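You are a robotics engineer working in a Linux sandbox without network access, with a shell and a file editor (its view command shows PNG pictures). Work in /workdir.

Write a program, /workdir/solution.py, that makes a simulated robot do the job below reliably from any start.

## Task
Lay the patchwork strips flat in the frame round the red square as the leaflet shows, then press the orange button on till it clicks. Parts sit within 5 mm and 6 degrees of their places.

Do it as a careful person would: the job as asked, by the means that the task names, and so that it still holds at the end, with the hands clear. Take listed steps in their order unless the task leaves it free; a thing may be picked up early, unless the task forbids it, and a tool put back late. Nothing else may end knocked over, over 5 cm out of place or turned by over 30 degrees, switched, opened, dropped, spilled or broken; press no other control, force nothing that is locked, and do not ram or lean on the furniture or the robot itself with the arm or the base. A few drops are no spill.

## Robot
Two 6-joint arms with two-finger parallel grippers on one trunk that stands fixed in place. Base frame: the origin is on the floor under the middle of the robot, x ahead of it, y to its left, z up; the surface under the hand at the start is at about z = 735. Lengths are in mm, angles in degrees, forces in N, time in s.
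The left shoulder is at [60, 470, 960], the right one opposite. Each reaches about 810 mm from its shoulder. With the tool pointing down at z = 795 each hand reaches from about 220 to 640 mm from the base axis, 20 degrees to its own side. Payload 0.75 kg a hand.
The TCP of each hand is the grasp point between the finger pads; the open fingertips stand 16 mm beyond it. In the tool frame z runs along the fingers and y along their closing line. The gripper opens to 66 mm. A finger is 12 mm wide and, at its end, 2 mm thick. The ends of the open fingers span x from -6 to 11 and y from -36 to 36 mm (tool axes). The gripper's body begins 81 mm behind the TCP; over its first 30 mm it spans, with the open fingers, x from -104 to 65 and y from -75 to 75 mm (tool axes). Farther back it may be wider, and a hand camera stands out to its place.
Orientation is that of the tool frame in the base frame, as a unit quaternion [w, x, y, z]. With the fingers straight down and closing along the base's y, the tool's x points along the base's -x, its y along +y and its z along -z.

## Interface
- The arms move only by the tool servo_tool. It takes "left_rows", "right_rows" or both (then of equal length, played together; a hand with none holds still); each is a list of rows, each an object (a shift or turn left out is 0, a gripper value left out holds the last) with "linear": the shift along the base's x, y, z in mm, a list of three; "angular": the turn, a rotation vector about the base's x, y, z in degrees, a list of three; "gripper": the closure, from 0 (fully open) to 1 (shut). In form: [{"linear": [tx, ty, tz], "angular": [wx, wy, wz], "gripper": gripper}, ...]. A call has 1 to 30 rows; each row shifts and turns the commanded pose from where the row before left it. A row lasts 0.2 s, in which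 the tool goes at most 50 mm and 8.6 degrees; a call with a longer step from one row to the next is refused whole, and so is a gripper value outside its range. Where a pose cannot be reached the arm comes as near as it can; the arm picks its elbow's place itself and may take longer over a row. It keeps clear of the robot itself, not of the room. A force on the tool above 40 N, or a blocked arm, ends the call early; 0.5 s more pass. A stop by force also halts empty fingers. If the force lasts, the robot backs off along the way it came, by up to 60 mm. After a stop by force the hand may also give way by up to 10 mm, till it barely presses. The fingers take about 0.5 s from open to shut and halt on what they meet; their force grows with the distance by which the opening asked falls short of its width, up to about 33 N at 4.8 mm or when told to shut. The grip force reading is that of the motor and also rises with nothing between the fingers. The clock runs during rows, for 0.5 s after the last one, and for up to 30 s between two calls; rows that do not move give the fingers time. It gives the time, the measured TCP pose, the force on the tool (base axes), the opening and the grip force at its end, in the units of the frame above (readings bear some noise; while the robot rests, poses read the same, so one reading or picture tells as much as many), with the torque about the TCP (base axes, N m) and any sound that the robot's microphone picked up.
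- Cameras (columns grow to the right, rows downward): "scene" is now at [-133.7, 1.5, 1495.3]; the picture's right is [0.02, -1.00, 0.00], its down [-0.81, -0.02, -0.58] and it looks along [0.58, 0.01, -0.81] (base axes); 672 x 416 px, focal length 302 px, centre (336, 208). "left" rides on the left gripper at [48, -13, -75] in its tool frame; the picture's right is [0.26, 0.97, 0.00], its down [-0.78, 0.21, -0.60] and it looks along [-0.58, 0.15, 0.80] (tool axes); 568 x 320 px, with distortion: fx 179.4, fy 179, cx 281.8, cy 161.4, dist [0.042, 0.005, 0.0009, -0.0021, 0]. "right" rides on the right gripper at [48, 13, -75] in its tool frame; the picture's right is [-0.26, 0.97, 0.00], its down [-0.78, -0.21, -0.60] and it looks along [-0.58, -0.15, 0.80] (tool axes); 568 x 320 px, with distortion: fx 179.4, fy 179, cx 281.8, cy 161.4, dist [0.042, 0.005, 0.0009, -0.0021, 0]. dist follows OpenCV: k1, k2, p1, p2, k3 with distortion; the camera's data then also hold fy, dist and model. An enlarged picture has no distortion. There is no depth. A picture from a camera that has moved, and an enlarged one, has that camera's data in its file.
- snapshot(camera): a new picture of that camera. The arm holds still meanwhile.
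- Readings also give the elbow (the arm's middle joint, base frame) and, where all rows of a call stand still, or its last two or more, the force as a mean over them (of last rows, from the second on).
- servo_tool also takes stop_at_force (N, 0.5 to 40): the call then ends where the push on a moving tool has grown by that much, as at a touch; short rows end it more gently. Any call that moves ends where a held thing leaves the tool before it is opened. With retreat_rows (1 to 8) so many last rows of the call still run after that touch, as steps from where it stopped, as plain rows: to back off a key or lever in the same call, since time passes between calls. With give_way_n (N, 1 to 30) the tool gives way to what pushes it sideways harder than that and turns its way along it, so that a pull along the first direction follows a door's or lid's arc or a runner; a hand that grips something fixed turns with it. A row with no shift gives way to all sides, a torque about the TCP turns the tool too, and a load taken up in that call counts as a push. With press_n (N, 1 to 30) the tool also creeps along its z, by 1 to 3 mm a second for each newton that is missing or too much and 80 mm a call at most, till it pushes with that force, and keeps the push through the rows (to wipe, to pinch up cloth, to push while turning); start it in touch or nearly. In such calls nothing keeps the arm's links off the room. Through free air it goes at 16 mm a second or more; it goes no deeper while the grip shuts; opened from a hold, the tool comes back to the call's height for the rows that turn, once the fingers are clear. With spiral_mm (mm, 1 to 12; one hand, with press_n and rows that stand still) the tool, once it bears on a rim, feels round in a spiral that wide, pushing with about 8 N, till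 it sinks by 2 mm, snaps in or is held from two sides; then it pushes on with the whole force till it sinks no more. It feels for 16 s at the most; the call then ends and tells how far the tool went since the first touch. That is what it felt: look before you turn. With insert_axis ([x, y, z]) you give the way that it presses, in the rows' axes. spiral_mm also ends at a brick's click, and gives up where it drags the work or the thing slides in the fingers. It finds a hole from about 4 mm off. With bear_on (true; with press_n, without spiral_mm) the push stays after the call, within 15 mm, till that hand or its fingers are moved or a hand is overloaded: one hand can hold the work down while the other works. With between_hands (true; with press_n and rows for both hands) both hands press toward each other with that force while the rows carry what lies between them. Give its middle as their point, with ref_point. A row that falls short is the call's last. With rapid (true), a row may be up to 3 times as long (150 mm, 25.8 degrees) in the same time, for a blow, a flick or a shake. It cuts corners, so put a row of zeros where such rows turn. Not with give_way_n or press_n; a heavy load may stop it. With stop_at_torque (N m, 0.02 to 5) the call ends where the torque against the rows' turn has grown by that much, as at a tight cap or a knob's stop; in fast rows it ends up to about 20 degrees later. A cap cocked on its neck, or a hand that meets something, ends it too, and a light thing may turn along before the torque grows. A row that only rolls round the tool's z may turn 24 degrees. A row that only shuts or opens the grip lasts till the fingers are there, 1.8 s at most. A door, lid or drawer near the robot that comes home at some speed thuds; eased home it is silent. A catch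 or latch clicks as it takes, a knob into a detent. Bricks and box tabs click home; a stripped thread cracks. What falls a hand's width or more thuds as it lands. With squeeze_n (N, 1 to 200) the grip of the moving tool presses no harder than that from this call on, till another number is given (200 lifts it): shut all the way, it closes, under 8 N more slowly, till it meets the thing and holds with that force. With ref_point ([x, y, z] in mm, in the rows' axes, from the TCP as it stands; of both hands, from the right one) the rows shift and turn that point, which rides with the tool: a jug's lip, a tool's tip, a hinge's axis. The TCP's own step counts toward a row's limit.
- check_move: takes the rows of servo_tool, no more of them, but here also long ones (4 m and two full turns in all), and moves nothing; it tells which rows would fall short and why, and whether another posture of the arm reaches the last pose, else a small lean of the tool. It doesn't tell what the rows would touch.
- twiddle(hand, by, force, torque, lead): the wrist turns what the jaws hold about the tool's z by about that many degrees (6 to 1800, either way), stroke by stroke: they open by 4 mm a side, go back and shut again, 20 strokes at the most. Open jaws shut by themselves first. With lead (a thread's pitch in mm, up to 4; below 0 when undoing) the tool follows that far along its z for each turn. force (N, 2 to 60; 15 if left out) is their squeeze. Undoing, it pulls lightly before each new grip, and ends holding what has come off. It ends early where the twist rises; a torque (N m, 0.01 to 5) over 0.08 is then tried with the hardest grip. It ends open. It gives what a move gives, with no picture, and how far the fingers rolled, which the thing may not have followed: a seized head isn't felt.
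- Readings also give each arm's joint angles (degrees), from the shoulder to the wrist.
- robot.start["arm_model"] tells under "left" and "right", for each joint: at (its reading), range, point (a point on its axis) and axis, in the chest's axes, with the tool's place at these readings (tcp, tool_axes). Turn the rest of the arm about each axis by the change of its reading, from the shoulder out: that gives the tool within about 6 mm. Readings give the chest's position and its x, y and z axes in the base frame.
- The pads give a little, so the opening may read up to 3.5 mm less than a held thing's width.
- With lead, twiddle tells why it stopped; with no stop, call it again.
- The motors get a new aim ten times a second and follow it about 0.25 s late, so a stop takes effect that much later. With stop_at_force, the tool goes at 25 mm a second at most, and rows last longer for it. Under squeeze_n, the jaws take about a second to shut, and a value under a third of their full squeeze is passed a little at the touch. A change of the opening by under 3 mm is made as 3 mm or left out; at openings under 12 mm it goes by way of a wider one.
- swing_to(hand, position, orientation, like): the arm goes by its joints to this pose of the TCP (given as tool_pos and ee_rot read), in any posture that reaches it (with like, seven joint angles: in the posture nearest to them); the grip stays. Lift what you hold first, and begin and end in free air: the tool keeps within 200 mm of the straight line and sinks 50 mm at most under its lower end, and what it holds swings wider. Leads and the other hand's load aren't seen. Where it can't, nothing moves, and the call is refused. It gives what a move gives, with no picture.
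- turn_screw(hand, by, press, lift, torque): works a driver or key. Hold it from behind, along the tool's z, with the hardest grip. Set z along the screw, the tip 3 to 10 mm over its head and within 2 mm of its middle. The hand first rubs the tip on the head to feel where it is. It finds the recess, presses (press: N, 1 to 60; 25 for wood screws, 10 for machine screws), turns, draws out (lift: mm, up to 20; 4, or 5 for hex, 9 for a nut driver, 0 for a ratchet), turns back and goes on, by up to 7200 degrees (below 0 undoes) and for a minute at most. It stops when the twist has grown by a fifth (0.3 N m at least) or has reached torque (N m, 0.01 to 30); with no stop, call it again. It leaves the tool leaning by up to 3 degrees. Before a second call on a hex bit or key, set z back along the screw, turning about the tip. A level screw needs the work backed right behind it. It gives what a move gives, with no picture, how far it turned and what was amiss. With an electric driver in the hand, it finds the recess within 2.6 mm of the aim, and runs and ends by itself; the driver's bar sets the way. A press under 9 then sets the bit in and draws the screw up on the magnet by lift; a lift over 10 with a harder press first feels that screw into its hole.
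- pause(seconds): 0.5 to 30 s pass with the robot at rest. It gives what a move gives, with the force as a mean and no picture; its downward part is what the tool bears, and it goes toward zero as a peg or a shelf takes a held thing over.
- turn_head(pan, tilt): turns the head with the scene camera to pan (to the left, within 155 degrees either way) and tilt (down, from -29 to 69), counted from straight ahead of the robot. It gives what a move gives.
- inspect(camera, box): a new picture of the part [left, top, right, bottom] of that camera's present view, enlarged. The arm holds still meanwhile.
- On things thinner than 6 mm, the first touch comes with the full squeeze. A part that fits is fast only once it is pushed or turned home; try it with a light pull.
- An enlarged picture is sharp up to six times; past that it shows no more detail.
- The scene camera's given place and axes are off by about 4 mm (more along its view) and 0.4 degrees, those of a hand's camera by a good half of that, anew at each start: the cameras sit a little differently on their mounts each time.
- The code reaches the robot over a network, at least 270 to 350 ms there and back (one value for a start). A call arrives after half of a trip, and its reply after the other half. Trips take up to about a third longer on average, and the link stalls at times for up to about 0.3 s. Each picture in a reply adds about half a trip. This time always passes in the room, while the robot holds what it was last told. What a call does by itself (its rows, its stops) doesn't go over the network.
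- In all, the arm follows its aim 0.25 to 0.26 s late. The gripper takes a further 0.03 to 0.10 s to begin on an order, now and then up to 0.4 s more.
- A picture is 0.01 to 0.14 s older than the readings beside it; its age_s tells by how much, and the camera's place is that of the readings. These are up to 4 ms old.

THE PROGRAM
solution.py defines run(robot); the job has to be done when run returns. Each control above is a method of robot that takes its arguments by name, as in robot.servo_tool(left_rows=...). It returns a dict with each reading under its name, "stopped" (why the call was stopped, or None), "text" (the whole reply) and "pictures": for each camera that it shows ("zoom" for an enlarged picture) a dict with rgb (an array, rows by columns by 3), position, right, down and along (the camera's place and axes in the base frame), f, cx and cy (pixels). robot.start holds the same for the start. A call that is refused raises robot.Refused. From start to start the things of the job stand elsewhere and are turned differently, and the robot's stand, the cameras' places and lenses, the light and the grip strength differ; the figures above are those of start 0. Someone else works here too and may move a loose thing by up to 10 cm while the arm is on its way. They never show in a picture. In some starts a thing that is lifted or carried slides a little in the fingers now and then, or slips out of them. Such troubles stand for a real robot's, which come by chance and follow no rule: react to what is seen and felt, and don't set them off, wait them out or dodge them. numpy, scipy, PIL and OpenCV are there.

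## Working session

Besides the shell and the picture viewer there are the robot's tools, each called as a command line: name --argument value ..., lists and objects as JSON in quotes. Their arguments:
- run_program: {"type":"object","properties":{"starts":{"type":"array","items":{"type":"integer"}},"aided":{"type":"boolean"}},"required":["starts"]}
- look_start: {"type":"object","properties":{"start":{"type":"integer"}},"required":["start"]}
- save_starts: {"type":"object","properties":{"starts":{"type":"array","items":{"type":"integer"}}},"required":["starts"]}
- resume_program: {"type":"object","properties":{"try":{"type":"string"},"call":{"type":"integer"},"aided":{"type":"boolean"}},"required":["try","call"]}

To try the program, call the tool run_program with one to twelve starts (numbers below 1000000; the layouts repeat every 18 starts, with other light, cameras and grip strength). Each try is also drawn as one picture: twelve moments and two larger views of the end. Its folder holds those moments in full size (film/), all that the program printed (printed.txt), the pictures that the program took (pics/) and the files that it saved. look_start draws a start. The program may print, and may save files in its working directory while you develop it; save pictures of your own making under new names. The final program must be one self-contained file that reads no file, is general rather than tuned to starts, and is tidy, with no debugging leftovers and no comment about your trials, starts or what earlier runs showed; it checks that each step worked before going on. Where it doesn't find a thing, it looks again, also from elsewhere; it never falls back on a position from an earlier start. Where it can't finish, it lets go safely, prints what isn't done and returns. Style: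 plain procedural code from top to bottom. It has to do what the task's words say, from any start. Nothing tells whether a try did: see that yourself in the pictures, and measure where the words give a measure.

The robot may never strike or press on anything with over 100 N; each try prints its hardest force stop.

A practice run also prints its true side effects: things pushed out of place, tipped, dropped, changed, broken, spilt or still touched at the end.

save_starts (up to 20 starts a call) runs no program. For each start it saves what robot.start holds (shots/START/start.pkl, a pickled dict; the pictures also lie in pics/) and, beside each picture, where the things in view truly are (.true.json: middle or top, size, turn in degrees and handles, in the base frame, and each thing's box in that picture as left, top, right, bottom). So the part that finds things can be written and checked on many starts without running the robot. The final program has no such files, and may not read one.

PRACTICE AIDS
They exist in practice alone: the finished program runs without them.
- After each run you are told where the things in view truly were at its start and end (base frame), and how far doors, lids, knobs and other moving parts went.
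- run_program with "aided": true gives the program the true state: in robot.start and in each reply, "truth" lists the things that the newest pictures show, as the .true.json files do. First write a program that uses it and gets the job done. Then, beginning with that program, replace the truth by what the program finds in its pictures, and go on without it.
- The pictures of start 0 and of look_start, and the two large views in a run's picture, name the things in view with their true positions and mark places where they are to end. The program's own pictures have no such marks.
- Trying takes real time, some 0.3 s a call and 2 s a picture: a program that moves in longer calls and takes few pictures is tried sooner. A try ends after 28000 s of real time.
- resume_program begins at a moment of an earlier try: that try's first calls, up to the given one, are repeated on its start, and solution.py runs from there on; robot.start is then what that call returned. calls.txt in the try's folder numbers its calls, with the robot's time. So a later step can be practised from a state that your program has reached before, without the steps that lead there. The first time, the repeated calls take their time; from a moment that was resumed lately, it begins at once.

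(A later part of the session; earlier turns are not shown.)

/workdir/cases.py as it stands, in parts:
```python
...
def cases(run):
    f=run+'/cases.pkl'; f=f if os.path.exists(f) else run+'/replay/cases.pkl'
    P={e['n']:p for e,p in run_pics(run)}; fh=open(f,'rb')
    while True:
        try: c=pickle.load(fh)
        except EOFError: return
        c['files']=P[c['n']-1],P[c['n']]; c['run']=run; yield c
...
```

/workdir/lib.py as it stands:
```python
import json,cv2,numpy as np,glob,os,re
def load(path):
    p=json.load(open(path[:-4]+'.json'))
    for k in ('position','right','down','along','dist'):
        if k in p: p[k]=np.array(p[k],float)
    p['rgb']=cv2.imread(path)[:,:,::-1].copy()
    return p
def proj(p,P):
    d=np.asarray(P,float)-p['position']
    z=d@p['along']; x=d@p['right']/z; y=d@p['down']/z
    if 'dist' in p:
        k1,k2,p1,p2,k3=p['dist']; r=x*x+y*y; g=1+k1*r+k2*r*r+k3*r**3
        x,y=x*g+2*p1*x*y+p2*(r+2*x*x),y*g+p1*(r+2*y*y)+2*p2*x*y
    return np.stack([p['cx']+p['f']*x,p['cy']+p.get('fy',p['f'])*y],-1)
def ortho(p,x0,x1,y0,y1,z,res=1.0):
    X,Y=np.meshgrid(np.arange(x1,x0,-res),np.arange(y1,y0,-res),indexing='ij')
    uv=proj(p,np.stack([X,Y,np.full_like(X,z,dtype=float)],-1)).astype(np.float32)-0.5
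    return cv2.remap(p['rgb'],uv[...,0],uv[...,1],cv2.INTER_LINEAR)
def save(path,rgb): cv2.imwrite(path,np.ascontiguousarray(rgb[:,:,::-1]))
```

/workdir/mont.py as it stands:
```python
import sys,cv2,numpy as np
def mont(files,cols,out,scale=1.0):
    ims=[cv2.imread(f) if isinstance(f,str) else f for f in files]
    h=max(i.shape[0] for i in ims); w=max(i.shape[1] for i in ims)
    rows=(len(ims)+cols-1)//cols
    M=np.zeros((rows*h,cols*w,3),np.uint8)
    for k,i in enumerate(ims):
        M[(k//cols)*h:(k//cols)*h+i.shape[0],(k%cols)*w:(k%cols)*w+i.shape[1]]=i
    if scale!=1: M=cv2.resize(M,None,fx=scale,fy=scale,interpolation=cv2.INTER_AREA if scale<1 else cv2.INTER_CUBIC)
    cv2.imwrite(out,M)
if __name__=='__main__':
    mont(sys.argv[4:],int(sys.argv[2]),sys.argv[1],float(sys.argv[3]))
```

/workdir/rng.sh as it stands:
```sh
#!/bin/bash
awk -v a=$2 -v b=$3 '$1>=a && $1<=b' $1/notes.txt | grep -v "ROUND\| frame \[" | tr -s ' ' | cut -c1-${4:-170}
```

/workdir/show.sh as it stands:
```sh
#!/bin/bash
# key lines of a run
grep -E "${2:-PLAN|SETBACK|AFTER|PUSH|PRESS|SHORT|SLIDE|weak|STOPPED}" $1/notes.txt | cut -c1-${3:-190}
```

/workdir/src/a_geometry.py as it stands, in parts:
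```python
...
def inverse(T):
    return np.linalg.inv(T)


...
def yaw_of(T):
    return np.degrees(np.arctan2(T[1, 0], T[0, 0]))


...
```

View /workdir/m.jpg

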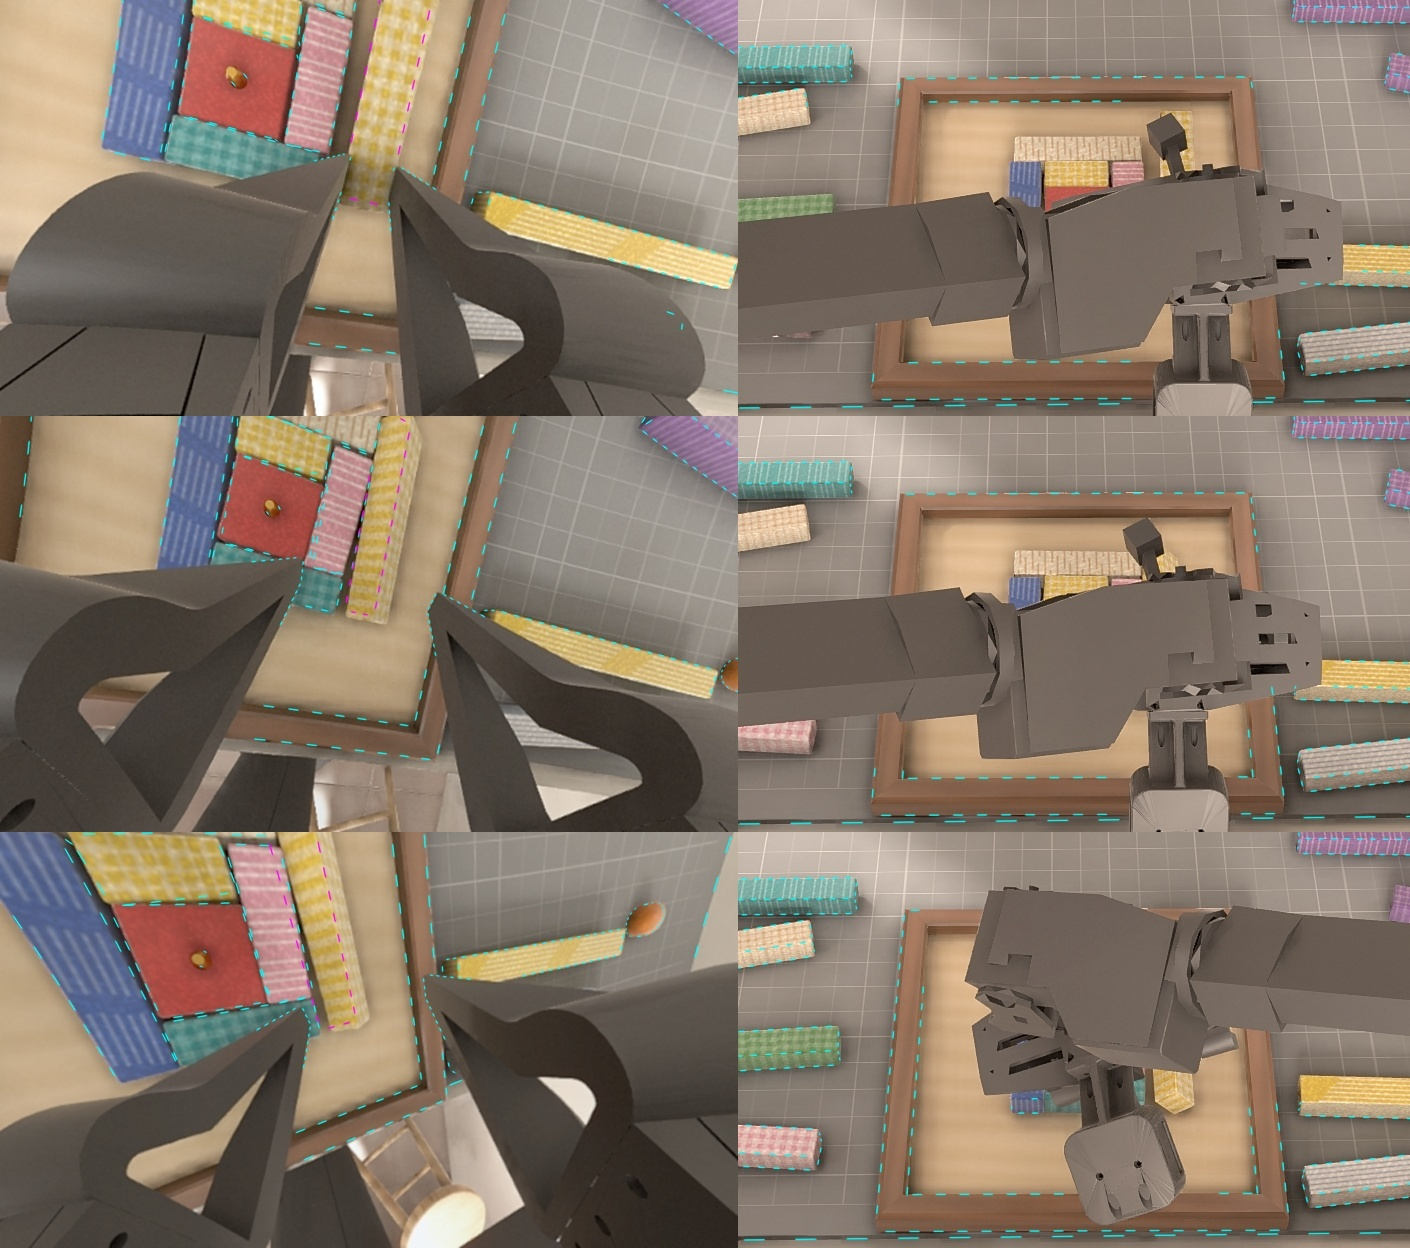

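```bash
cd /workdir && R=runs/025_start7; python3 mont.py m.jpg 2 0.9 $R/round0466.jpg $R/round0525.jpg $R/round0584.jpg $R/round0954.jpg; grep -c weak runs/025*/notes.txt; grep weak runs/025*/notes.txt | awk '{print $1,$3,$4,$7,$8}' | sed 's/runs.025_//; s/.notes.txt//' | tr '\n' ';' | cut -c1-2500; cat t30.py t32.py cases.py rounds.py
```

```text
runs/025_start10/notes.txt:10
runs/025_start12/notes.txt:0
runs/025_start13/notes.txt:0
runs/025_start14/notes.txt:2
runs/025_start16/notes.txt:0
runs/025_start17/notes.txt:0
runs/025_start2/notes.txt:3
runs/025_start4/notes.txt:0
runs/025_start5/notes.txt:3
runs/025_start7/notes.txt:1
runs/025_start8/notes.txt:1
runs/025_start9/notes.txt:15
start10:663 cream 80 0.34 True;start10:683 yellow 100 0.39 True;start10:683 cream 80 0.29 False;start10:683 pink 60 0.35 True;start10:712 yellow 100 0.32 True;start10:712 pink 60 0.29 True;start10:738 yellow 100 0.32 True;start10:738 pink 60 0.33 True;start10:769 yellow 100 0.28 False;start10:769 pink 60 0.3 True;start14:596 cream 80 0.4 True;start14:631 cream 80 0.4 True;start2:466 cream 80 0.34 True;start2:492 cream 80 0.32 True;start2:657 cream 80 0.34 True;start5:360 blue 80 0.62 False;start5:360 teal 60 0.66 False;start5:360 red square  ;start7:466 yellow 100 0.38 True;start8:499 cream 80 0.29 False;start9:398 blue 80 0.68 False;start9:398 teal 60 0.66 False;start9:398 red square  ;start9:408 blue 80 0.65 False;start9:408 teal 60 0.65 False;start9:408 red square  ;start9:418 blue 80 0.73 False;start9:418 teal 60 0.65 False;start9:418 red square  ;start9:433 blue 80 0.65 False;start9:433 teal 60 0.66 False;start9:433 red square  ;start9:454 blue 80 0.61 False;start9:454 teal 60 0.65 False;start9:454 red square  ;
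from cases import *
D=[]
for run in sys.argv[2:]:
    after={int(l.split()[0]) for l in open(run+'/notes.txt') if ' AFTER ' in l}
    for i,c in enumerate(cases(run)):
        if not c['piece'] or c['held'] or 'strip' not in c['piece'] or not c['truth']: continue
        tilt=min(c['truth']['tilt'],180-c['truth']['tilt'])
        if tilt<2 and (c['n']%3 or not(c['n'] in after or c['doubt']>1)): continue
        B=make_bodies(); setup(c,B); p=B[c['piece']]; row=[]
        for _ in range(2):
            G=ways_to_lie(B,p); c['poses'][c['piece']]=(p['pose'],p['sure']); F=fit_case(c,B,G)
            k=int(np.argmax([f['support']+.5*f['marks']+f['favour'] for f in F])); p['pose']=F[k]['pose']
            if abs(roll_of(p["pose"])) > 135: p["pose"] = p["pose"] @ turn(x=180)
            p['sure']=rise_of(B,p)<3; row.append((G[k][2],np.array([f['support'] for f in F])))
            if p['sure']: break
        est=np.degrees(np.arccos(min(1,abs(p['pose'][2,2]))))
        bad=p['sure']!=(tilt<2) or abs(est-tilt)>12 or len(row)>1 and tilt<2
        print('BAD' if bad else 'ok ',run[9:],c['n'],c['piece'][:10],'true',tilt,'est %.0f'%est,p['sure'],*row,flush=True)
from rounds import *
import dev
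dev.note=lambda *a:None
rng=np.random.default_rng(1); n=bad=m=miss=0
for run in sys.argv[1:]:
    R=list(rounds(run))
    for r in R[6::4]:
        B=r['B']; close=r['close']()
        if fit_body([close],B['frame'],located(B),flat_spread(1,.3))['support']<.6: continue
        for p in pieces(B):
            if p['name'] in r['true']: p['pose']=p['pose']@shift(*r['true'][p['name']][0][:2])
        for p in pieces(B):
            if p['name'] not in r['true'] or r['true'][p['name']][1]>3 or p['turns']!=2: continue
            t=p['pose']; ok=follow_laid(B,[close],p); e=(inverse(t)@p['pose'])[:2,3]; n+=1
            if not ok or abs(e).max()>2.5: bad+=1; print('false',run,r['n'],p['name'],ok,e)
            d=rng.choice([-1,1])*rng.uniform(4,14)
            if lies_level(B,p,t@shift(d)):
                p['pose']=t@shift(d); ok=follow_laid(B,[close],p); e=(inverse(t)@p['pose'])[:2,3]; m+=1
                if abs(e).max()>2.5: miss+=1; print('miss',run,r['n'],p['name'],round(d),ok,e)
            p['pose']=t
print(bad,n,miss,m)
from dev import *
import os
def cases(run):
    f=run+'/cases.pkl'; f=f if os.path.exists(f) else run+'/replay/cases.pkl'
    P={e['n']:p for e,p in run_pics(run)}; fh=open(f,'rb')
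    while True:
        try: c=pickle.load(fh)
        except EOFError: return
        c['files']=P[c['n']-1],P[c['n']]; c['run']=run; yield c
def setup(c,B):
    for k,(p,s) in c['poses'].items(): B[k].update(pose=p,sure=s)
    return [dict(c[k],rgb=load(f)['rgb'].astype(np.float32)) for k,f in zip(('near','far'),c['files'])]
def fit_case(c,B,guesses=None):
    near,far=setup(c,B); piece=B[c['piece']]; tool=c['tool']; origin=tool[:3,3]
    hand, still = c['doubt'] * np.diag([2, 2, 2, 0.7, 0.7, 0.7]), np.zeros((6, 6))
    marks = [(near, body, np.c_[-hand, still]) for body in located(B, but=piece) if body["sure"]]
    marks.append((dict(far, covers=far["covers"][::2]), fingertips(c, tool), np.c_[hand, still]))
    fits=[]
    for pose,spread,favour in guesses or c['guesses']:
        own = np.c_[hand if c["held"] else still, recentred(spread, pose, origin)]
        links = [(near, dict(piece, pose=pose), own - np.c_[hand, still]),(far, dict(piece, pose=pose), own)]
        u,t = fit_edges(marks + links, located(B), origin)
        fits.append(dict(tool=moved(tool, hand @ u[:6]),pose=about(origin, own @ u) @ pose,marks=support(t[:len(marks)]),support=support(t[-2:]),favour=favour,nfar=len(t[-1])))
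    return fits
from cases import *
def rounds(run):
    """recorded look_rounds: views, close view, bodies (frame as noted, laid pieces at their places), truth offsets"""
    c=next(cases(run)); P={e['n']:(e,p) for e,p in run_pics(run)}
    for l in open(run+'/notes.txt'):
        m=re.match(r'(\d+) ROUND frame \[(.*?)\] (\S+)(.*)',l)
        if not m: continue
        n=int(m[1]); B=make_bodies()
        for k in('mat','leaflet'): B[k].update(pose=c['poses'][k][0],sure=k=='mat')
        B['frame'].update(pose=shift(*map(float,m[2].split()),MAT_Z)@turn(z=float(m[3])),sure=True)
        view=lambda k:dict(as_view(load(P[k][1])),pose=c['far']['pose'],grey=c['far']['grey'])
        k=n-1
        while P[k][0]['kw']['box'][2]-P[k][0]['kw']['box'][0]<200: k-=1
        T=P[n][0]['out'].get('truth') or []; fr=[t for t in T if t['name'].startswith('patchwork')]; true={}
        for p in pieces(B):
            if ' %s%d('%(p['colour'][:2],p['size'][0]) in m[4]:
                p.update(pose=place_of(B,p),sure=True,laid=True)
                for t in T:
                    if fr and t['name'].split()[0]==p['colour'] and abs(max(t['size'])-p['size'][0])<3:
                        F=shift(*fr[0]['centre'][:2],MAT_Z)@turn(z=float(m[3])); true[p['name']]=(apply(inverse(F@p['place']),t['centre']),t['tilt'])
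        yield dict(n=n,B=B,views=lambda k=k:[view(k-1),view(k)],close=lambda n=n:view(n),true=true,frame=fr[0] if fr else None)
```

View /workdir/m.jpg

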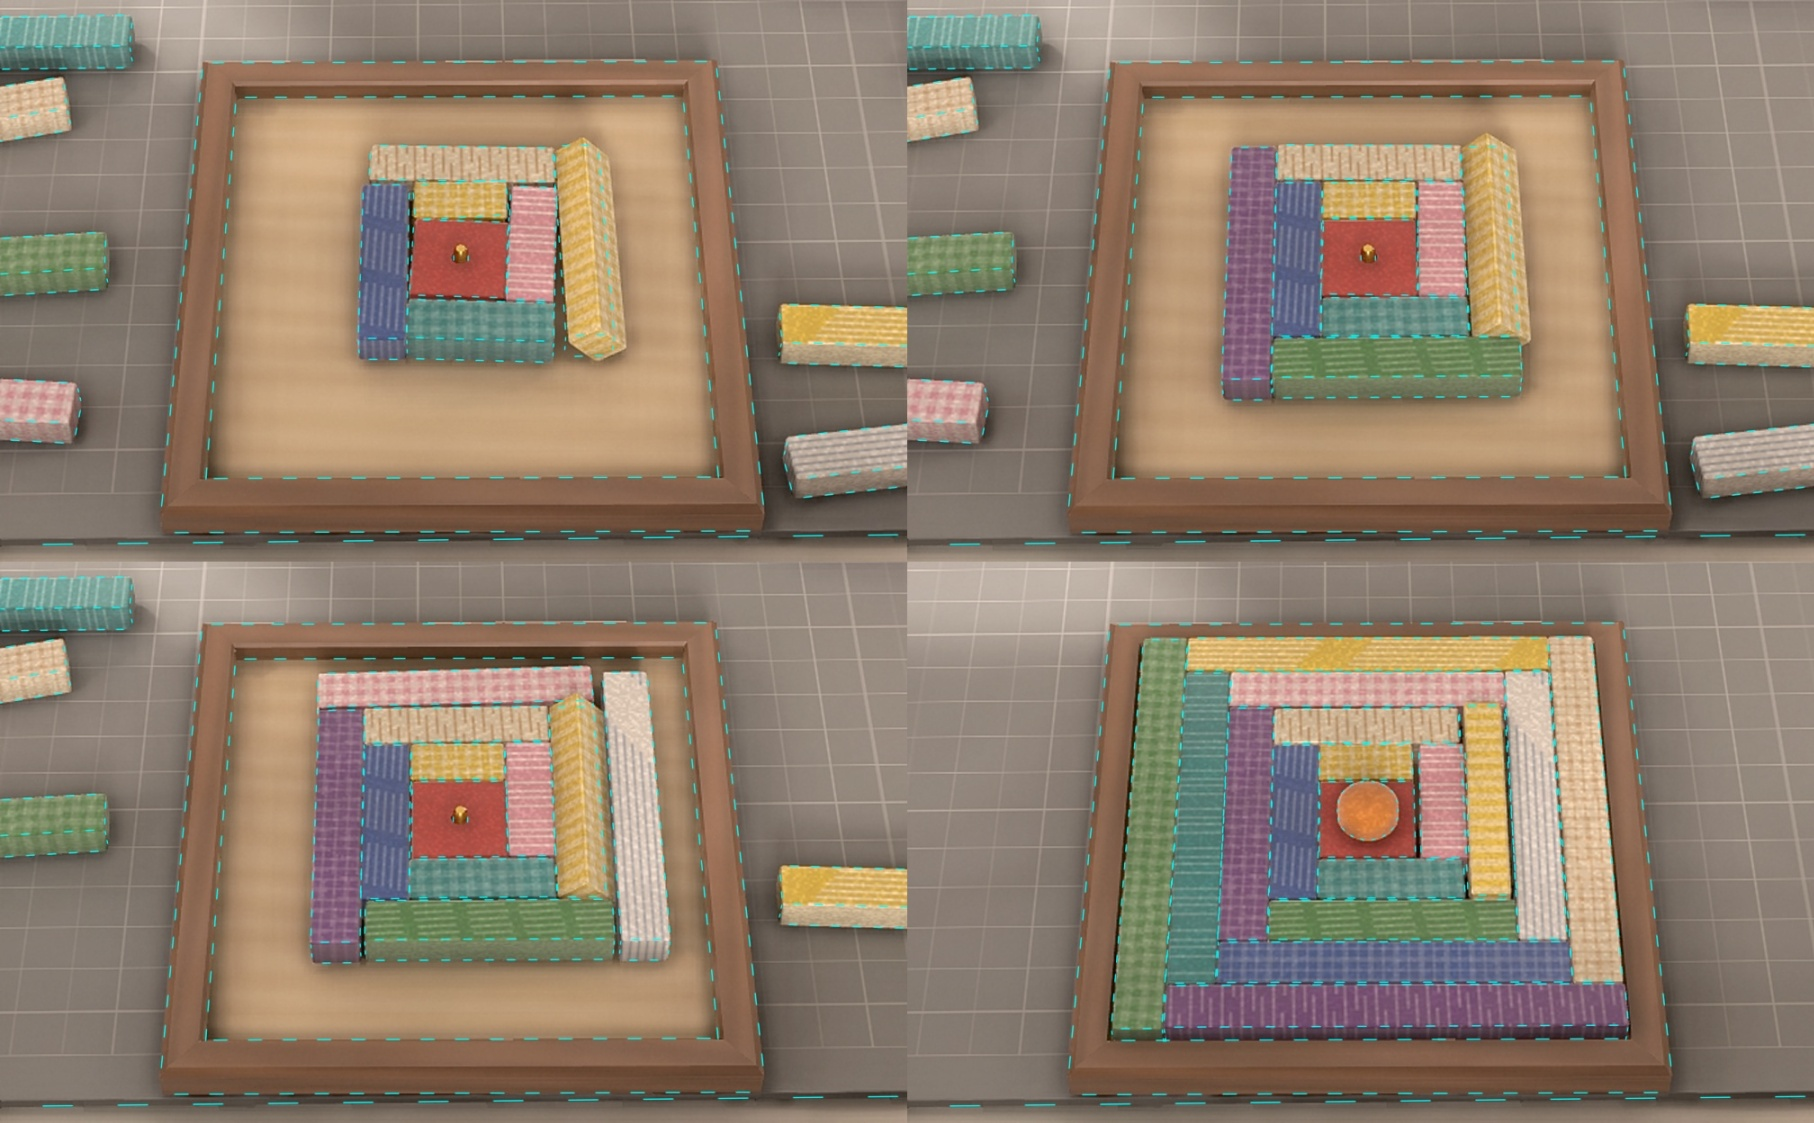

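```bash
cd /workdir && ./rng.sh runs/025_start10 560 590 230; python3 - <<'E'
import pickle,numpy as np
np.set_printoptions(precision=1,suppress=True,linewidth=200)
L=pickle.load(open('runs/025_start10/log.pkl','rb'))
for e in L:
    if e['out'].get('stopped'):
        o=e['out']; print(e['n'],o['stopped'],o['left_tool_pos'],o['left_joint angles'],o['left_elbow'],o['left_contact_force']); t=o['text']
print(t[:900])
E
cat lays.py
```

```text
560 travel 24 0.0
564 PLAN pink 120 mm strip left frame cost 2.78 direct 2.78 grip [-44.8 180. 28. ] slant 0 roll 0 [481.8 -88.9]
564 travel 15 0.0
567 look [-0. -0.2 0.2 0. -0.1 0.2] marks 0.91/82 fing 0.62/24 piece 0.89/27 0.97/36 g 1 [0.94, 0.94, 0.77] [ 0.3 0.1 -0.3 0.2 -0.4 0. ] ERR [-1. -0.9 -0.3] yaw 0.1 tilt 0/0
568 miss [ 0.2 -0.1 -0.8 -0.2 0.1 -0.2] 0.0
570 look [-0.1 0.1 -0.1 0. -0.1 -0. ] marks 0.89/73 fing 0.63/26 piece 0.86/24 0.95/36 g 1 [0.93, 0.91, 0.77] [ 0. -0. -0.3 0.2 -0.5 0.1] ERR [-1. -0.9 -0.3] yaw 0.2 tilt 1/0
571 miss [-1.2 0.9 -1.1 -0.1 -0.1 -0.1] -1.6
572 miss [-1.5 1.4 -0.5 0.1 0.1 -0.1] 0.7
573 miss [-0.1 0.2 1.5 -0. 0.1 -0. ] -0.1
574 shut 18.5 depth 5.62
575 travel 23 0.36
576 STOPPED stopped in row 24 (left hand): the force on the tool passed its limit at 40 N (the readings are from after the stop); the commanded pose is now the measured one
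576 SHORT ['rm can: row 23 (row 23: joint 2 at its end (1 is at the shoulder); short by 18.0 mm and 5.0 degrees)']
576 SETBACK stopped in row 24 (left hand): the force on the tool passed its limit at 40 N (the readings are from after the stop); the commanded pose is now the measured one
577 travel 21 0.0
579 miss [ 0.8 0.5 2.3 -0.1 -0. -0.1] -0.3
581 travel 15 0.0
585 found pink 120 mm strip [327.7 184.5 749. ] True 0.96 [1.4] ERR [-1.2 -0.9 0. ] yaw 0.8 tilt 0/0
585 PUSH cream 80 mm strip 0 [ 6. -1.8 2.1 -0. ]
585 STAND right [472.1 -88.5 771.1 177.3 6. 0. ] 0.06
585 travel 24 0.0
588 look [ 0. 0.2 0.2 0.3 -0.1 0.3] marks 0.75/243 fing 0.53/15
589 miss [ 0.2 0.1 -1.8 0.2 0. -0.1] -0.8
576 stopped in row 24 (left hand): the force on the tool passed its limit at 40 N (the readings are from after the stop); the commanded pose is now the measured one [500.3, -34.9, 852.6] [41.9, 65.1, 0.0, 26.8, 26.1, 68.3, 122.9] [281.1, 270.9, 1031.9] [-0.3, 1.0, 1.7]
615 stopped in row 24 (left hand): the force on the tool passed its limit at 40 N (the readings are from after the stop); the commanded pose is now the measured one [499.6, -28.8, 833.0] [41.3, 65.8, 0.0, 29.3, 27.6, 67.2, 119.3] [284.0, 273.0, 1029.1] [16.7, -13.8, -3.4]
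654 stopped in row 24 (left hand): the force on the tool passed its limit at 40 N (the readings are from after the stop); the commanded pose is now the measured one [502.9, -31.2, 848.6] [41.3, 65.2, 0.0, 27.6, 27.0, 68.0, 120.9] [282.9, 274.2, 1031.9] [-6.9, 4.5, 0.8]
674 stopped in row 24 (left hand): the force on the tool passed its limit at 40 N (the readings are from after the stop); the commanded pose is now the measured one [502.1, -28.2, 838.9] [41.1, 65.6, 0.0, 28.5, 27.4, 67.8, 119.4] [283.9, 273.8, 1030.0] [5.3, -3.5, -1.0]
clock: 1465.3
left_tool_pos: [502.1, -28.2, 838.9]
left_ee_rot: [-0.201, -0.648, 0.71, -0.19]
left_contact_force: [5.3, -3.5, -1.0]
left_moment: [0.09, 0.1, -0.02]
left_opening: 18.5
left_gripper_force: 33.4
left_joint angles: [41.1, 65.6, 0.0, 28.5, 27.4, 67.8, 119.4]
left_elbow: [283.9, 273.8, 1030.0]
left hand out of reach, approached as far as the arm can: row 23 (row 23: joint 2 at its end (1 is at the shoulder); short by 24.0 mm and 7.0 degrees)
right_tool_pos: [221.4, -485.5, 1085.7]
right_ee_rot: [-0.004, -0.051, 0.998, -0.034]
right_contact_force: [1.0, 1.0, -0.5]
right_moment: [0.04, -0.01, 0.04]
right_opening: 55.0
right_gripper_force: 0.0
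right_joint angles: [-0.8, -37.0, 0.0, 117.5, -3.9, 99.8, -7.3]
right_elbow: [-73.1, -468.0, 1234.9]
left joints allow a turn about the tool's z of: [290.0, -50.0]
chest position: [0.0, 0.1, 960.2]
chest axes: [[1.0, 0.0, 0.0], [0.0, 1.0, 0.
import sys,re
tot=bad=0
for run in sys.argv[1:]:
    blk=[]
    for l in open(run+'/notes.txt'):
        l=re.sub(' +',' ',l.rstrip())
        if ' PLAN ' in l or ' PUSH ' in l: blk=[]
        blk.append(l)
        if ' AFTER ' in l and ' PLAN ' in blk[0] and 'strip' in l:
            tot+=1
            if 'False' in l:
                bad+=1; print(run[5:],re.sub(r' mm strip| frame cost \S+ direct| slant.*','',blk[0]))
                for b in blk:
                    if ' > ' in b or 'AFTER' in b or 'shut' in b: print('   ',re.sub(r' F \[.*','',b))
print(bad,'of',tot)
```

```bash
cd /workdir && cat > t33.py <<'E'
import sys,re,glob,collections
rows=[]
for run in sys.argv[1:]:
    cur=None
    for l in open(run+'/notes.txt'):
        l=re.sub(' +',' ',l.rstrip())
        m=re.match(r'(\d+) PLAN (.*?) (left|right) (\w+) cost (\S+) direct (\S+) grip \[(.*?)\]',l)
        if m: cur=m
        elif cur and (' AFTER ' in l or 'SETBACK' in l):
            rows.append((run[5:],cur[1],cur[2],cur[3],cur[4],float(cur[5]),float(cur[6]),cur[7],l)); cur=None
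F=[r for r in rows if r[4]=='frame' and 'strip' in r[2]]
for lo,hi in((-1,.2),(.2,.5),(.5,.9),(.9,1.3),(1.3,2),(2,9)):
    S=[r for r in F if lo<=r[5]<hi]
    print(lo,hi,len(S),'ok',sum('True' in r[8] for r in S),'askew',sum('False' in r[8] for r in S),'setback',sum('SETBACK' in r[8] and 'frame is not' not in r[8] for r in S))
for r in F:
    if r[5]>.9: print(*r[:4],r[5],r[7],r[8][4:70].replace(r[2],''))
print(collections.Counter(re.sub(r'\w+ \d+ mm strip|red square|orange button','X',r[8].split('SETBACK')[1])[:50]+r[4] for r in rows if 'SETBACK' in r[8]))
E
python3 t33.py runs/024* runs/025*
```

```text
-1 0.2 219 ok 192 askew 21 setback 6
0.2 0.5 42 ok 32 askew 2 setback 1
0.5 0.9 33 ok 19 askew 5 setback 0
0.9 1.3 16 ok 8 askew 4 setback 1
1.3 2 20 ok 7 askew 1 setback 9
2 9 20 ok 11 askew 2 setback 6
024_start1 228 blue 80 mm strip left 1.3 -20.8 180. 28.  AFTER  True [-0.3 1.4 -1.4 0. ] 0.93
024_start1 310 yellow 100 mm strip left 1.07 -20.8 180. 28.  AFTER  True [-0.6 -1.2 1.2 -0. ] 0.85
024_start10 870 cream 180 mm strip right 2.88 -30.5 0. -42.  AFTER  True [-0.3 0. -0. 0. ] 0.95
024_start11 204 teal 60 mm strip left 2.77  24.5 180. -42.  AFTER  True [-0.1 -1.8 1.8 0. ] 0.85
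024_start11 318 yellow 100 mm strip right 2.14 -44.8 180. 28.  AFTER  True [-0.2 -1.9 1.9 -0. ] 0.77
024_start11 414 pink 120 mm strip right 1.14 -32.8 180. 28.  AFTER  True [-0.2 1.1 -1. 0. ] 0.82
024_start11 496 blue 140 mm strip left 1.11 32.8 0. 28.  AFTER  True [ 0.5 0.7 -0.7 0. ] 0.74
024_start11 526 teal 160 mm strip left 2.44 44.8 0. 28.  AFTER  True [-0.6 0.3 -0.2 0. ] 0.86
024_start11 610 cream 180 mm strip right 1.16 -32.8 180. 28.  AFTER  True [ 0.8 1.1 -1.1 0. ] 0.82
024_start2 359 yellow 100 mm strip left 1.39 32.8 0. 28.  SETBACK the frame is not where it was
024_start2 403 yellow 100 mm strip right 0.91 -20.8 180. 28.  AFTER  False [ 8.9 -2.2 2.5 4.7] 0.85
024_start3 366 yellow 100 mm strip left 1.01 20.8 0. 28.  AFTER  True [-0.3 -0.3 0.3 0. ] 0.84
024_start5 596 cream 180 mm strip right 2.04 -44.8 180. 28.  AFTER  True [ 0.4 1.2 -1.2 -0. ] 0.92
024_start5 826 blue 140 mm strip right 15.97 4.6 0. 7.  SETBACK the hand has come down on something
024_start5 909 blue 140 mm strip right 15.97 4.6 0. 7.  SETBACK the hand has come down on something
024_start6 314 yellow 100 mm strip right 1.19 -32.8 180. 28.  AFTER  True [ 1.1 1. -0.9 0. ] 0.9
024_start6 409 pink 120 mm strip left 1.28 32.8 0. 28.  AFTER  False [ 3.9 -0.2 0.8 0. ] 0.85
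024_start6 608 cream 180 mm strip right 2.65 -41. 0. -35. AFTER  True [-0.1 0.3 -0.1 0. ] 0.89
024_start8 290 blue 80 mm strip left 0.91 20.8 0. 28.  AFTER  True [-0.3 1.7 -1.5 0. ] 0.89
024_start9 397 yellow 100 mm strip left 3.56  42.5 180. -42.  AFTER  True [-0.6 -0.2 0.3 0. ] 0.81
024_start9 475 purple 120 mm strip right 1.2 -20.8 180. 28.  SETBACK the hand does not get where it should
024_start9 501 purple 120 mm strip right 1.31 -20.8 180. 28.  SETBACK the hand does not get where it should
024_start9 527 purple 120 mm strip right 1.3 -20.8 180. 28.  SETBACK the hand does not get where it should
024_start9 553 purple 120 mm strip right 1.33 -20.8 180. 28.  SETBACK the hand does not get where it should
024_start9 579 purple 120 mm strip right 1.42 -20.8 180. 28.  SETBACK the hand does not get where it should
024_start9 606 purple 120 mm strip right 1.4 -20.8 180. 28.  SETBACK the hand does not get where it should
024_start9 633 purple 120 mm strip right 1.43 -20.8 180. 28.  SETBACK the hand does not get where it should
024_start9 659 purple 120 mm strip right 1.58 -20.8 180. 28.  SETBACK the hand does not get where it should
024_start9 685 purple 120 mm strip right 1.75 -25.9 0. -21.  AFTER  True [2.8 0.2 0. 0. ] 0.88
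024_start9 719 pink 120 mm strip left 1.68 32.8 0. 28.  AFTER  True [-0.9 -2.4 2.4 -0. ] 0.9
024_start9 863 yellow 160 mm strip right 1.55 32.8 0. 28.  SETBACK the hand does not get where it should
024_start9 890 yellow 160 mm strip right 1.56 32.8 0. 28.  SETBACK the hand does not get where it should
024_start9 918 yellow 160 mm strip right 1.58 32.8 0. 28.  AFTER  True [ 0.2 0.9 -0.8 0. ] 0.71
025_start10 564 pink 120 mm strip left 2.78 -44.8 180. 28.  SETBACK stopped in row 24 (left hand): the force on the tool passe
025_start10 603 pink 120 mm strip left 3.18 -44.8 180. 28.  SETBACK stopped in row 24 (left hand): the force on the tool passe
025_start10 643 pink 120 mm strip left 3.74 -44.8 180. 28.  SETBACK stopped in row 24 (left hand): the force on the tool passe
025_start10 663 pink 120 mm strip left 4.13 -44.8 180. 28.  SETBACK stopped in row 24 (left hand): the force on the tool passe
025_start10 738 pink 120 mm strip right 1.58 -31.5 180. 21.  AFTER  True [ 1.4 0.5 -0.5 0. ] 0.94
025_start12 347 yellow 100 mm strip left 1.58 32.8 0. 28.  SETBACK the frame is not where it was
025_start12 369 cream 80 mm strip right 3.39 32.6 0. 7.  SETBACK the hand has come down on something
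025_start12 384 cream 80 mm strip right 4.4 -34.5 0. -42.  AFTER  True [-0.4 0.8 -0.7 0. ] 0.85
025_start12 584 pink 120 mm strip left 2.89  41. 180. -35. AFTER  True [-0. 0. 0.1 0. ] 0.91
025_start13 317 yellow 100 mm strip left 2.0 44.8 0. 28.  AFTER  True [ 0.8 0.1 -0. 0. ] 0.97
025_start14 559 yellow 100 mm strip left 1.0 32.8 0. 28.  AFTER  False [ 1.9 0.2 0.9 15.6] 0.76
025_start14 1213 purple 180 mm strip right 0.93  4.5 180. 21.   SETBACK the frame is not where it was
025_start14 1291 purple 180 mm strip right 0.93  -1.9 0. -21.   SETBACK the frame is not where it was
025_start14 1361 purple 180 mm strip right 1.13 -40.6 180. 7.   SETBACK the frame is not where it was
025_start17 366 yellow 100 mm strip left 1.34 32.8 0. 28.  AFTER  True [-0.2 0.7 -0.7 0. ] 0.86
025_start2 443 yellow 100 mm strip left 1.52 32.8 0. 28.  SETBACK the frame is not where it was
025_start2 619 pink 120 mm strip left 3.1  42.5 180. -42.  AFTER  False [ 6.8 -0.8 1.7 -0. ] 0.86
025_start2 849 cream 180 mm strip right 1.06 -32.8 180. 28.  AFTER  False [ 1.1 1. -0.8 4.7] 0.92
025_start7 419 yellow 100 mm strip left 1.74 -44.8 180. 28.  AFTER  False [-1.4 -0.4 0.8 0.2] 0.89
025_start8 280 blue 80 mm strip left 1.16 32.8 0. 28.  AFTER  True [-0.4 1. -0.9 0. ] 0.94
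025_start8 371 yellow 100 mm strip left 2.0 -44.8 180. 28.  AFTER  False [ 1.1 -1.5 2.5 15.7] 0.97
025_start8 485 cream 80 mm strip right 6.48 36.8 0. 28.  SETBACK the hand has come down on something
025_start8 846 purple 180 mm strip right 1.88 -43.5 180. 21.  AFTER  True [ 1. 2.1 -2.1 -0. ] 0.84
025_start9 338 yellow 100 mm strip left 3.3 44.8 0. 28.  SETBACK the frame is not where it was
025_start9 619 pink 120 mm strip left 2.47 44.8 0. 28.  AFTER  True [-0.7 -0.3 0.3 0. ] 0.95
Counter({' the X lies otherwise than it seemedmat': 40, ' the frame is not where it wasframe': 31, ' the X does not go onto the pinframe': 11, ' the hand does not get where it shouldframe': 10, ' the hand has come down on somethingmat': 8, ' the hand has come down on somethingframe': 6, ' the X lies otherwise than it seemedframe': 5, ' the table does not look as it didmat': 4, ' stopped in row 24 (left hand): the force on the tframe': 4, ' the frame is not where it wasmat': 2, ' the X is not where it should beframe': 2, ' the X is not where it should bemat': 2, ' the X is not in the fingersmat': 1})
```

```bash
cd /workdir && ./show.sh runs/025_start4 "PLAN|AFTER|SETBACK|found" 190 | sed 's/ mm strip//; s/  */ /g' | head -50; R=runs/025_start4; python3 mont.py m.jpg 1 1 $R/look0234.jpg $R/look0266.jpg
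```

```text
9 found yellow 160 [ 428.2 -338.3 747.9] False 0.87 [0.6 0.6 1.2] ERR [-5.8 -4.3 -1.1] yaw -0.7 tilt 2/0
33 PLAN red square right mat cost 3.73 direct inf grip [ -0. -90. 7.] slant 0 roll 0 [ 439.9 -187.5]
56 AFTER red square False True 0.86
61 found cream 180 [559.6 616.1 753.2] False 0.59 [0.1 0.3 0.6] ERR [ 29.3 172.4 5.2] yaw -86.6 tilt 4/3
61 PLAN yellow 40 left mat cost 3.78 direct inf grip [ -4.6 180. 7. ] slant 0 roll 0 [465.1 177.9]
82 AFTER yellow 40 False True 0.85
104 found white 140 [ 303.8 -198.2 749. ] True 0.81 [0.7 0.9 1.1] ERR [ 0.5 -0.9 0. ] yaw 0.1 tilt 0/0
104 PLAN red square right frame cost -0.11 direct -0.11 grip [4.6 0. 7. ] slant 0 roll 0 [409.6 -12.3]
131 AFTER red square True [-0.4 -0.1 0.1 0. ] 0.78
136 PLAN yellow 40 left frame cost 0.16 direct 0.16 grip [ 7.5 0. 21. ] slant 0 roll 0 [439.4 -12.4]
162 AFTER yellow 40 True [-0.8 0.3 -0.1 0. ] 0.96
167 PLAN pink 60 right frame cost -0.03 direct -0.03 grip [4.6 0. 7. ] slant 0 roll 0 [419.4 -42.4]
194 AFTER pink 60 True [ 0.3 -1.3 1.4 -0. ] 0.92
199 PLAN teal 60 left frame cost 0.02 direct 0.02 grip [ 6.1 0. 14. ] slant 0 roll 0 [379.3 -22.6]
204 SETBACK the teal 60 lies otherwise than it seemed
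209 PLAN teal 60 left mat cost 3.31 direct inf grip [ -4.6 180. 7. ] slant 0 roll 0 [435.4 474.8]
236 AFTER teal 60 False False 0.91
241 PLAN teal 60 left mat cost 6.33 direct inf grip [-15. 180. 0.] slant -8 roll 0 [493.1 482.4]
268 AFTER teal 60 False False 0.87
273 PLAN teal 60 left mat cost 3.5 direct inf grip [ -7.5 180. 21. ] slant 0 roll 0 [544. 495.7]
292 SETBACK the table does not look as it did
301 found cream 80 [528.6 397.5 749. ] True 0.78 [0.2 0.7 1. ] ERR [183.2 831. 0. ] yaw 25.4 tilt 0/0
304 found teal 60 [553.5 489.7 752.9] False 0.44 [0.1 0.4 0.5] ERR [ 1.1 -8.9 -4.1] yaw 32.5 tilt 1/37
309 PLAN teal 60 left mat cost 3.91 direct inf grip [ -4.6 180. 7. ] slant 0 roll 0 [489.7 553.9]
312 SETBACK the teal 60 is not where it should be
323 found teal 60 [548.7 496.9 752.4] False 0.4 [0.7] ERR [-3.7 -1.5 -4.6] yaw 5.4 tilt 6/37
328 PLAN teal 60 left mat cost 3.33 direct inf grip [ -4.6 180. 7. ] slant 0 roll 0 [570. 527.7]
331 SETBACK the teal 60 is not where it should be
339 found teal 60 [526.6 509.4 752.7] False 0.47 [0.3 0.5 0.6] ERR [-25.8 10.8 -4.3] yaw -55.1 tilt 2/37
```

View /workdir/m.jpg

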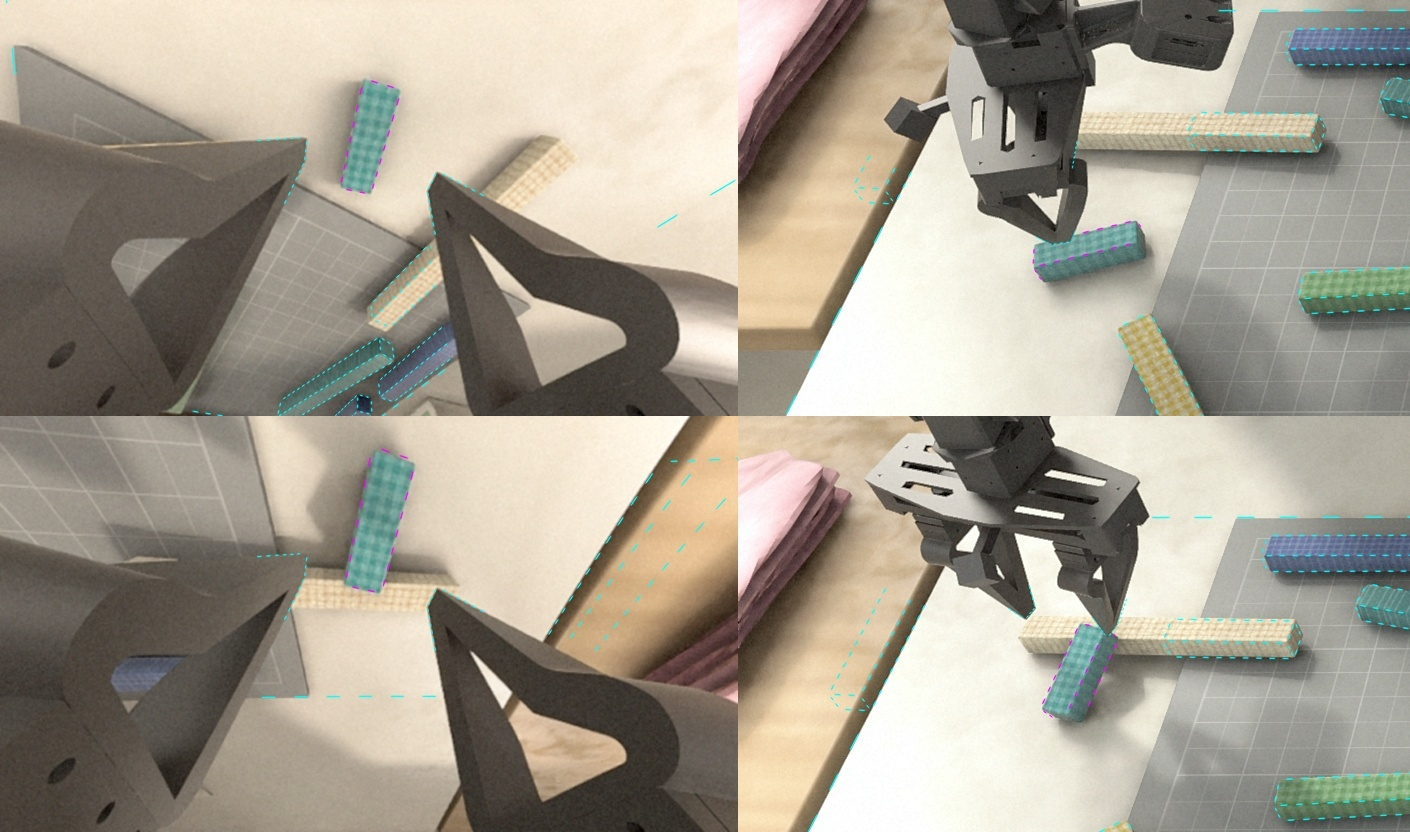

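```bash
cd /workdir; grep " mat \[" runs/02[45]*/notes.txt | sed 's/  */ /g' | cut -c6-100; cat dev.py t5.py; python3 - <<'E'
from cases import *
import glob
for r in sorted(glob.glob('runs/02[45]*')):
    c=next(cases(r)); m=c['poses']['mat'][0]; f=c['poses']['frame'][0]; print(r[5:],m[:2,3],round(yaw_of(m),1),'frame in mat',(inverse(m)@f)[:2,3])
E
ls runs/025_start4/pics | head -12
```

```text
024_start1/notes.txt:6 mat [-2.6 0. -0.7 -0. -0.2 -0. ] 0.85
024_start10/notes.txt:6 mat [-2.4 -0.4 -1. 0. -0.2 0. ] 0.82
024_start11/notes.txt:6 mat [-2.2 2.2 1.4 -0.1 -0.1 -0. ] 0.8
024_start2/notes.txt:6 mat [-4.4 -2.3 -0.9 0.1 -0.3 -0. ] 0.76
024_start3/notes.txt:6 mat [-3.4 -2.4 1.8 0.1 -0.2 -0.1] 0.81
024_start4/notes.txt:6 mat [-5.8 2. 5.8 0.2 -0.2 0.1] 0.64
024_start5/notes.txt:6 mat [ 2.5 1.5 -4.8 -0.2 -0.1 -0.1] 0.86
024_start6/notes.txt:6 mat [ 0.9 0.8 -0.5 -0.1 0. -0. ] 0.82
024_start8/notes.txt:6 mat [ 1. -0.2 -2.3 0.1 -0. -0. ] 0.75
024_start9/notes.txt:6 mat [-0.1 -1.5 2.4 0.1 0.1 0. ] 0.79
025_start10/notes.txt:6 mat [-2.6 -0.4 -1.2 0. -0.2 0. ] 0.82
025_start12/notes.txt:6 mat [-2.7 1.1 0.9 -0. -0.1 0. ] 0.89
025_start13/notes.txt:6 mat [-1.8 -0.1 0.1 0. -0.1 -0. ] 0.75
025_start14/notes.txt:6 mat [-5.7 -2.6 3.3 0. -0.3 -0.1] 0.79
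025_start16/notes.txt:6 mat [-0.8 0.4 -4.3 0. -0.2 0. ] 0.77
025_start17/notes.txt:6 mat [-0.8 -0.7 0.6 0. -0. -0. ] 0.83
025_start2/notes.txt:6 mat [-4.5 -2.1 -1. 0.1 -0.4 -0. ] 0.75
025_start4/notes.txt:6 mat [-10.4 -1.6 4.3 -0.1 -0.3 -0. ] 0.65
025_start5/notes.txt:6 mat [ 2.5 1.5 -4.8 -0.2 -0.1 -0.1] 0.86
025_start7/notes.txt:6 mat [-2.3 -1.3 -0.1 0.1 -0.1 -0. ] 0.83
025_start8/notes.txt:6 mat [ 0.9 -0.4 -2.1 0. -0. 0. ] 0.74
025_start9/notes.txt:6 mat [-0. -1.4 2.4 0.1 0.1 -0. ] 0.79
import glob,pickle,re,json,time,sys
import lib
from lib import load,save
from mont import mont
for _f in sorted(glob.glob('/workdir/src/[a-y]_*.py')): exec(compile(open(_f).read(),_f,'exec'))
np.set_printoptions(precision=2,suppress=True,linewidth=200)
def truth_bodies(things):
    B=[]
    for t in things:
        c=t['name'].split()[0]; s=t['size']
        if c=='patchwork': B.append(dict(name='frame',colour='brown',solids=frame_solids(),pose=shift(*t['centre'][:2],MAT_Z)@turn(z=t['yaw']+90),tilt=0))
        elif c=='orange': pass
        else: B.append(dict(name=f'{c} {int(s[0])}',colour=c,size=np.array(s),cloth=True,solids=[block(s,1.5)],pose=shift(*t['centre'])@turn(z=t['yaw']),tilt=t['tilt']))
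    return B
def shot_truth(s):
    T={}
    for c in ['scene','left','right']:
        for t in json.load(open(f'/workdir/shots/{s%18}/pics/000_{c}.true.json'))['things']: T[(t['name'],tuple(t['size']))]=t
    return list(T.values())
def draw(view,bodies,k=2,occl=True,gamma=.7):
    im=cv2.resize((255*(view['rgb']/255)**gamma).astype(np.uint8),None,fx=k,fy=k,interpolation=cv2.INTER_CUBIC)
    eye=view['pose'][:3,3]
    for b in bodies:
        m,h,n,cr=outline(eye,b); rim=~cr
        ok=~hidden(eye,m,[o for o in bodies if o is not b]+(view['covers'] if not any(b is c for c in view['covers']) else []),2.5) if occl else np.ones(len(m),bool)
        A=(project(view,m-h*.6)+.5)*k-.5; B=(project(view,m+h*.6)+.5)*k-.5
        for a,c,r in zip(A[ok],B[ok],rim[ok]):
            if abs(a).max()<4000 and abs(c).max()<4000: cv2.line(im,tuple((a*16).astype(int)),tuple((c*16).astype(int)),(0,255,255) if r else (255,0,255),1,cv2.LINE_AA,4)
    return im[:,:,::-1]
import kin
def tool_T(r,h):
    p,R=kin.pose(r,h); T=shift(*p); T[:3,:3]=R; return T
def run_pics(run):
    L=[e for e in pickle.load(open(f'{run}/log.pkl','rb')) if e['name'] in('snapshot','inspect')]
    fs=sorted(glob.glob(f'{run}/pics/*.png'),key=lambda f:int(f.split('/')[-1].split('_')[0]))[3:]
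    return list(zip(L,fs))
from dev import *
ims=[]; WW={}
for s in map(int,sys.argv[1:]) if sys.argv[1:] else range(18):
    fs=sorted(glob.glob(f'runs/00{4 if s<9 else 7}_start{s}/pics/*zoom.png')); fs=fs[1:] if s<9 else fs[:3]
    V=[as_view(load(fs[k])) for k in (0,2,1)]; TB={b['name']:b for b in truth_bodies(shot_truth(s))}
    t0=time.time(); B=make_bodies()
    plan=plan_view(V); g=np.median(plan['tints'][plan['seen']],0)[:2]
    for v in V: v['grey']=g
    C,sup=find_mat(V,plan,B); e0=V[0]['pose']
    for v in V: v['pose']=C@v['pose']
    g=mat_grey(V[0],B)
    for v in V: v['grey']=g
    plan=plan_view(V)
    B['frame']['pose']=find_frame(V,plan,B); B['frame']['sure']=True; B['leaflet']['pose']=find_leaflet(plan,B)
    A=TB['frame']['pose']@inverse(B['frame']['pose']); A=shift(*(TB['frame']['pose']-B['frame']['pose'])[:3,3])
    msg=[]
    for p in sorted(pieces(B),key=lambda p:(p['colour'] in('white','cream'),-p['size'][0])):
        f=find_piece(V,plan,B,p,located(B)); n=f"{p['colour']} {int(p['size'][0])}"
        if not f: msg.append(n+' MISSING'); continue
        p.update(pose=f['pose'],sure=f['sure']); tilt=np.degrees(np.arccos(min(1,f['pose'][2,2])))
        d=(A@f['pose']-TB[n]['pose'])[:3,3] if n in TB else np.zeros(3); tt=TB[n]['tilt'] if n in TB else 0
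        if np.linalg.norm(d)>7 or abs(tilt-tt)>12 or (f['sure'] and tt>2) or f['merit']<.8 or (len(f['all'])>1 and f['all'][-1]-f['all'][-2]<.2): msg.append(f"{n} d{d.round()} tilt {tilt:.0f}/{tt} {f['sure']} sup {f['support']:.2f} sc {f['score']:.2f} {np.array(f['all'])}")
    print(s,'%.2f'%sup,twist_between(e0,V[0]['pose']).round(1),(inverse(B['frame']['pose'])@B['mat']['pose'])[:2,3],'%.0fs'%(time.time()-t0)); [print('     ',m) for m in msg]
    ims.append(draw(V[2],located(B),1)[:340]); WW[s]=(B,V[0]['pose'],g)
mont(ims[-9:],3,'pics/m.png')
for s in WW: pickle.dump(WW[s],open(f'shots/{s}/W.pkl','wb'))
024_start1 [475.83 -10.75] 0.0 frame in mat [35.57  0.25]
024_start10 [474.3  -46.93] 0.2 frame in mat [35.33  0.57]
024_start11 [ 530.32 -108.4 ] 0.9 frame in mat [35.57 -1.13]
024_start2 [473.15 -21.71] 0.1 frame in mat [35.34  1.37]
024_start3 [479.41 -19.19] 0.2 frame in mat [35.28  2.01]
024_start4 [ 471.78 -187.91] 0.3 frame in mat [ 35.94 184.49]
024_start5 [426.54 -51.22] 0.0 frame in mat [35.84 -0.7 ]
024_start6 [489.2 -44.3] -0.6 frame in mat [35.37 -0.85]
024_start8 [483.25 -19.63] 0.5 frame in mat [35.6  0.6]
024_start9 [527.1  -13.84] 0.4 frame in mat [35.28  1.17]
025_start10 [474.28 -46.93] 0.2 frame in mat [35.29  0.84]
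025_start12 [481.32  -5.74] 0.1 frame in mat [35.34  0.37]
025_start13 [486.39 -19.97] 0.2 frame in mat [33.95  0.18]
025_start14 [474.94 -17.29] -0.0 frame in mat [35.64  0.79]
025_start16 [478.19  -4.95] 0.1 frame in mat [35.63  0.46]
025_start17 [478.37 -12.43] -0.1 frame in mat [35.35  0.73]
025_start2 [473.16 -21.49] 0.1 frame in mat [35.26  1.54]
025_start4 [465.34 170.01] 0.3 frame in mat [  35.9  -182.52]
025_start5 [426.54 -51.22] 0.0 frame in mat [35.84 -0.47]
025_start7 [475.06  -6.43] 0.6 frame in mat [35.35  1.02]
025_start8 [483.14 -19.99] 0.5 frame in mat [35.79  0.66]
025_start9 [527.08 -13.86] 0.4 frame in mat [35.3   1.23]
000_left.json
000_left.png
000_right.json
000_right.png
000_scene.json
000_scene.png
005_scene.json
005_scene.png
006_zoom.json
006_zoom.png
007_zoom.json
007_zoom.png
```

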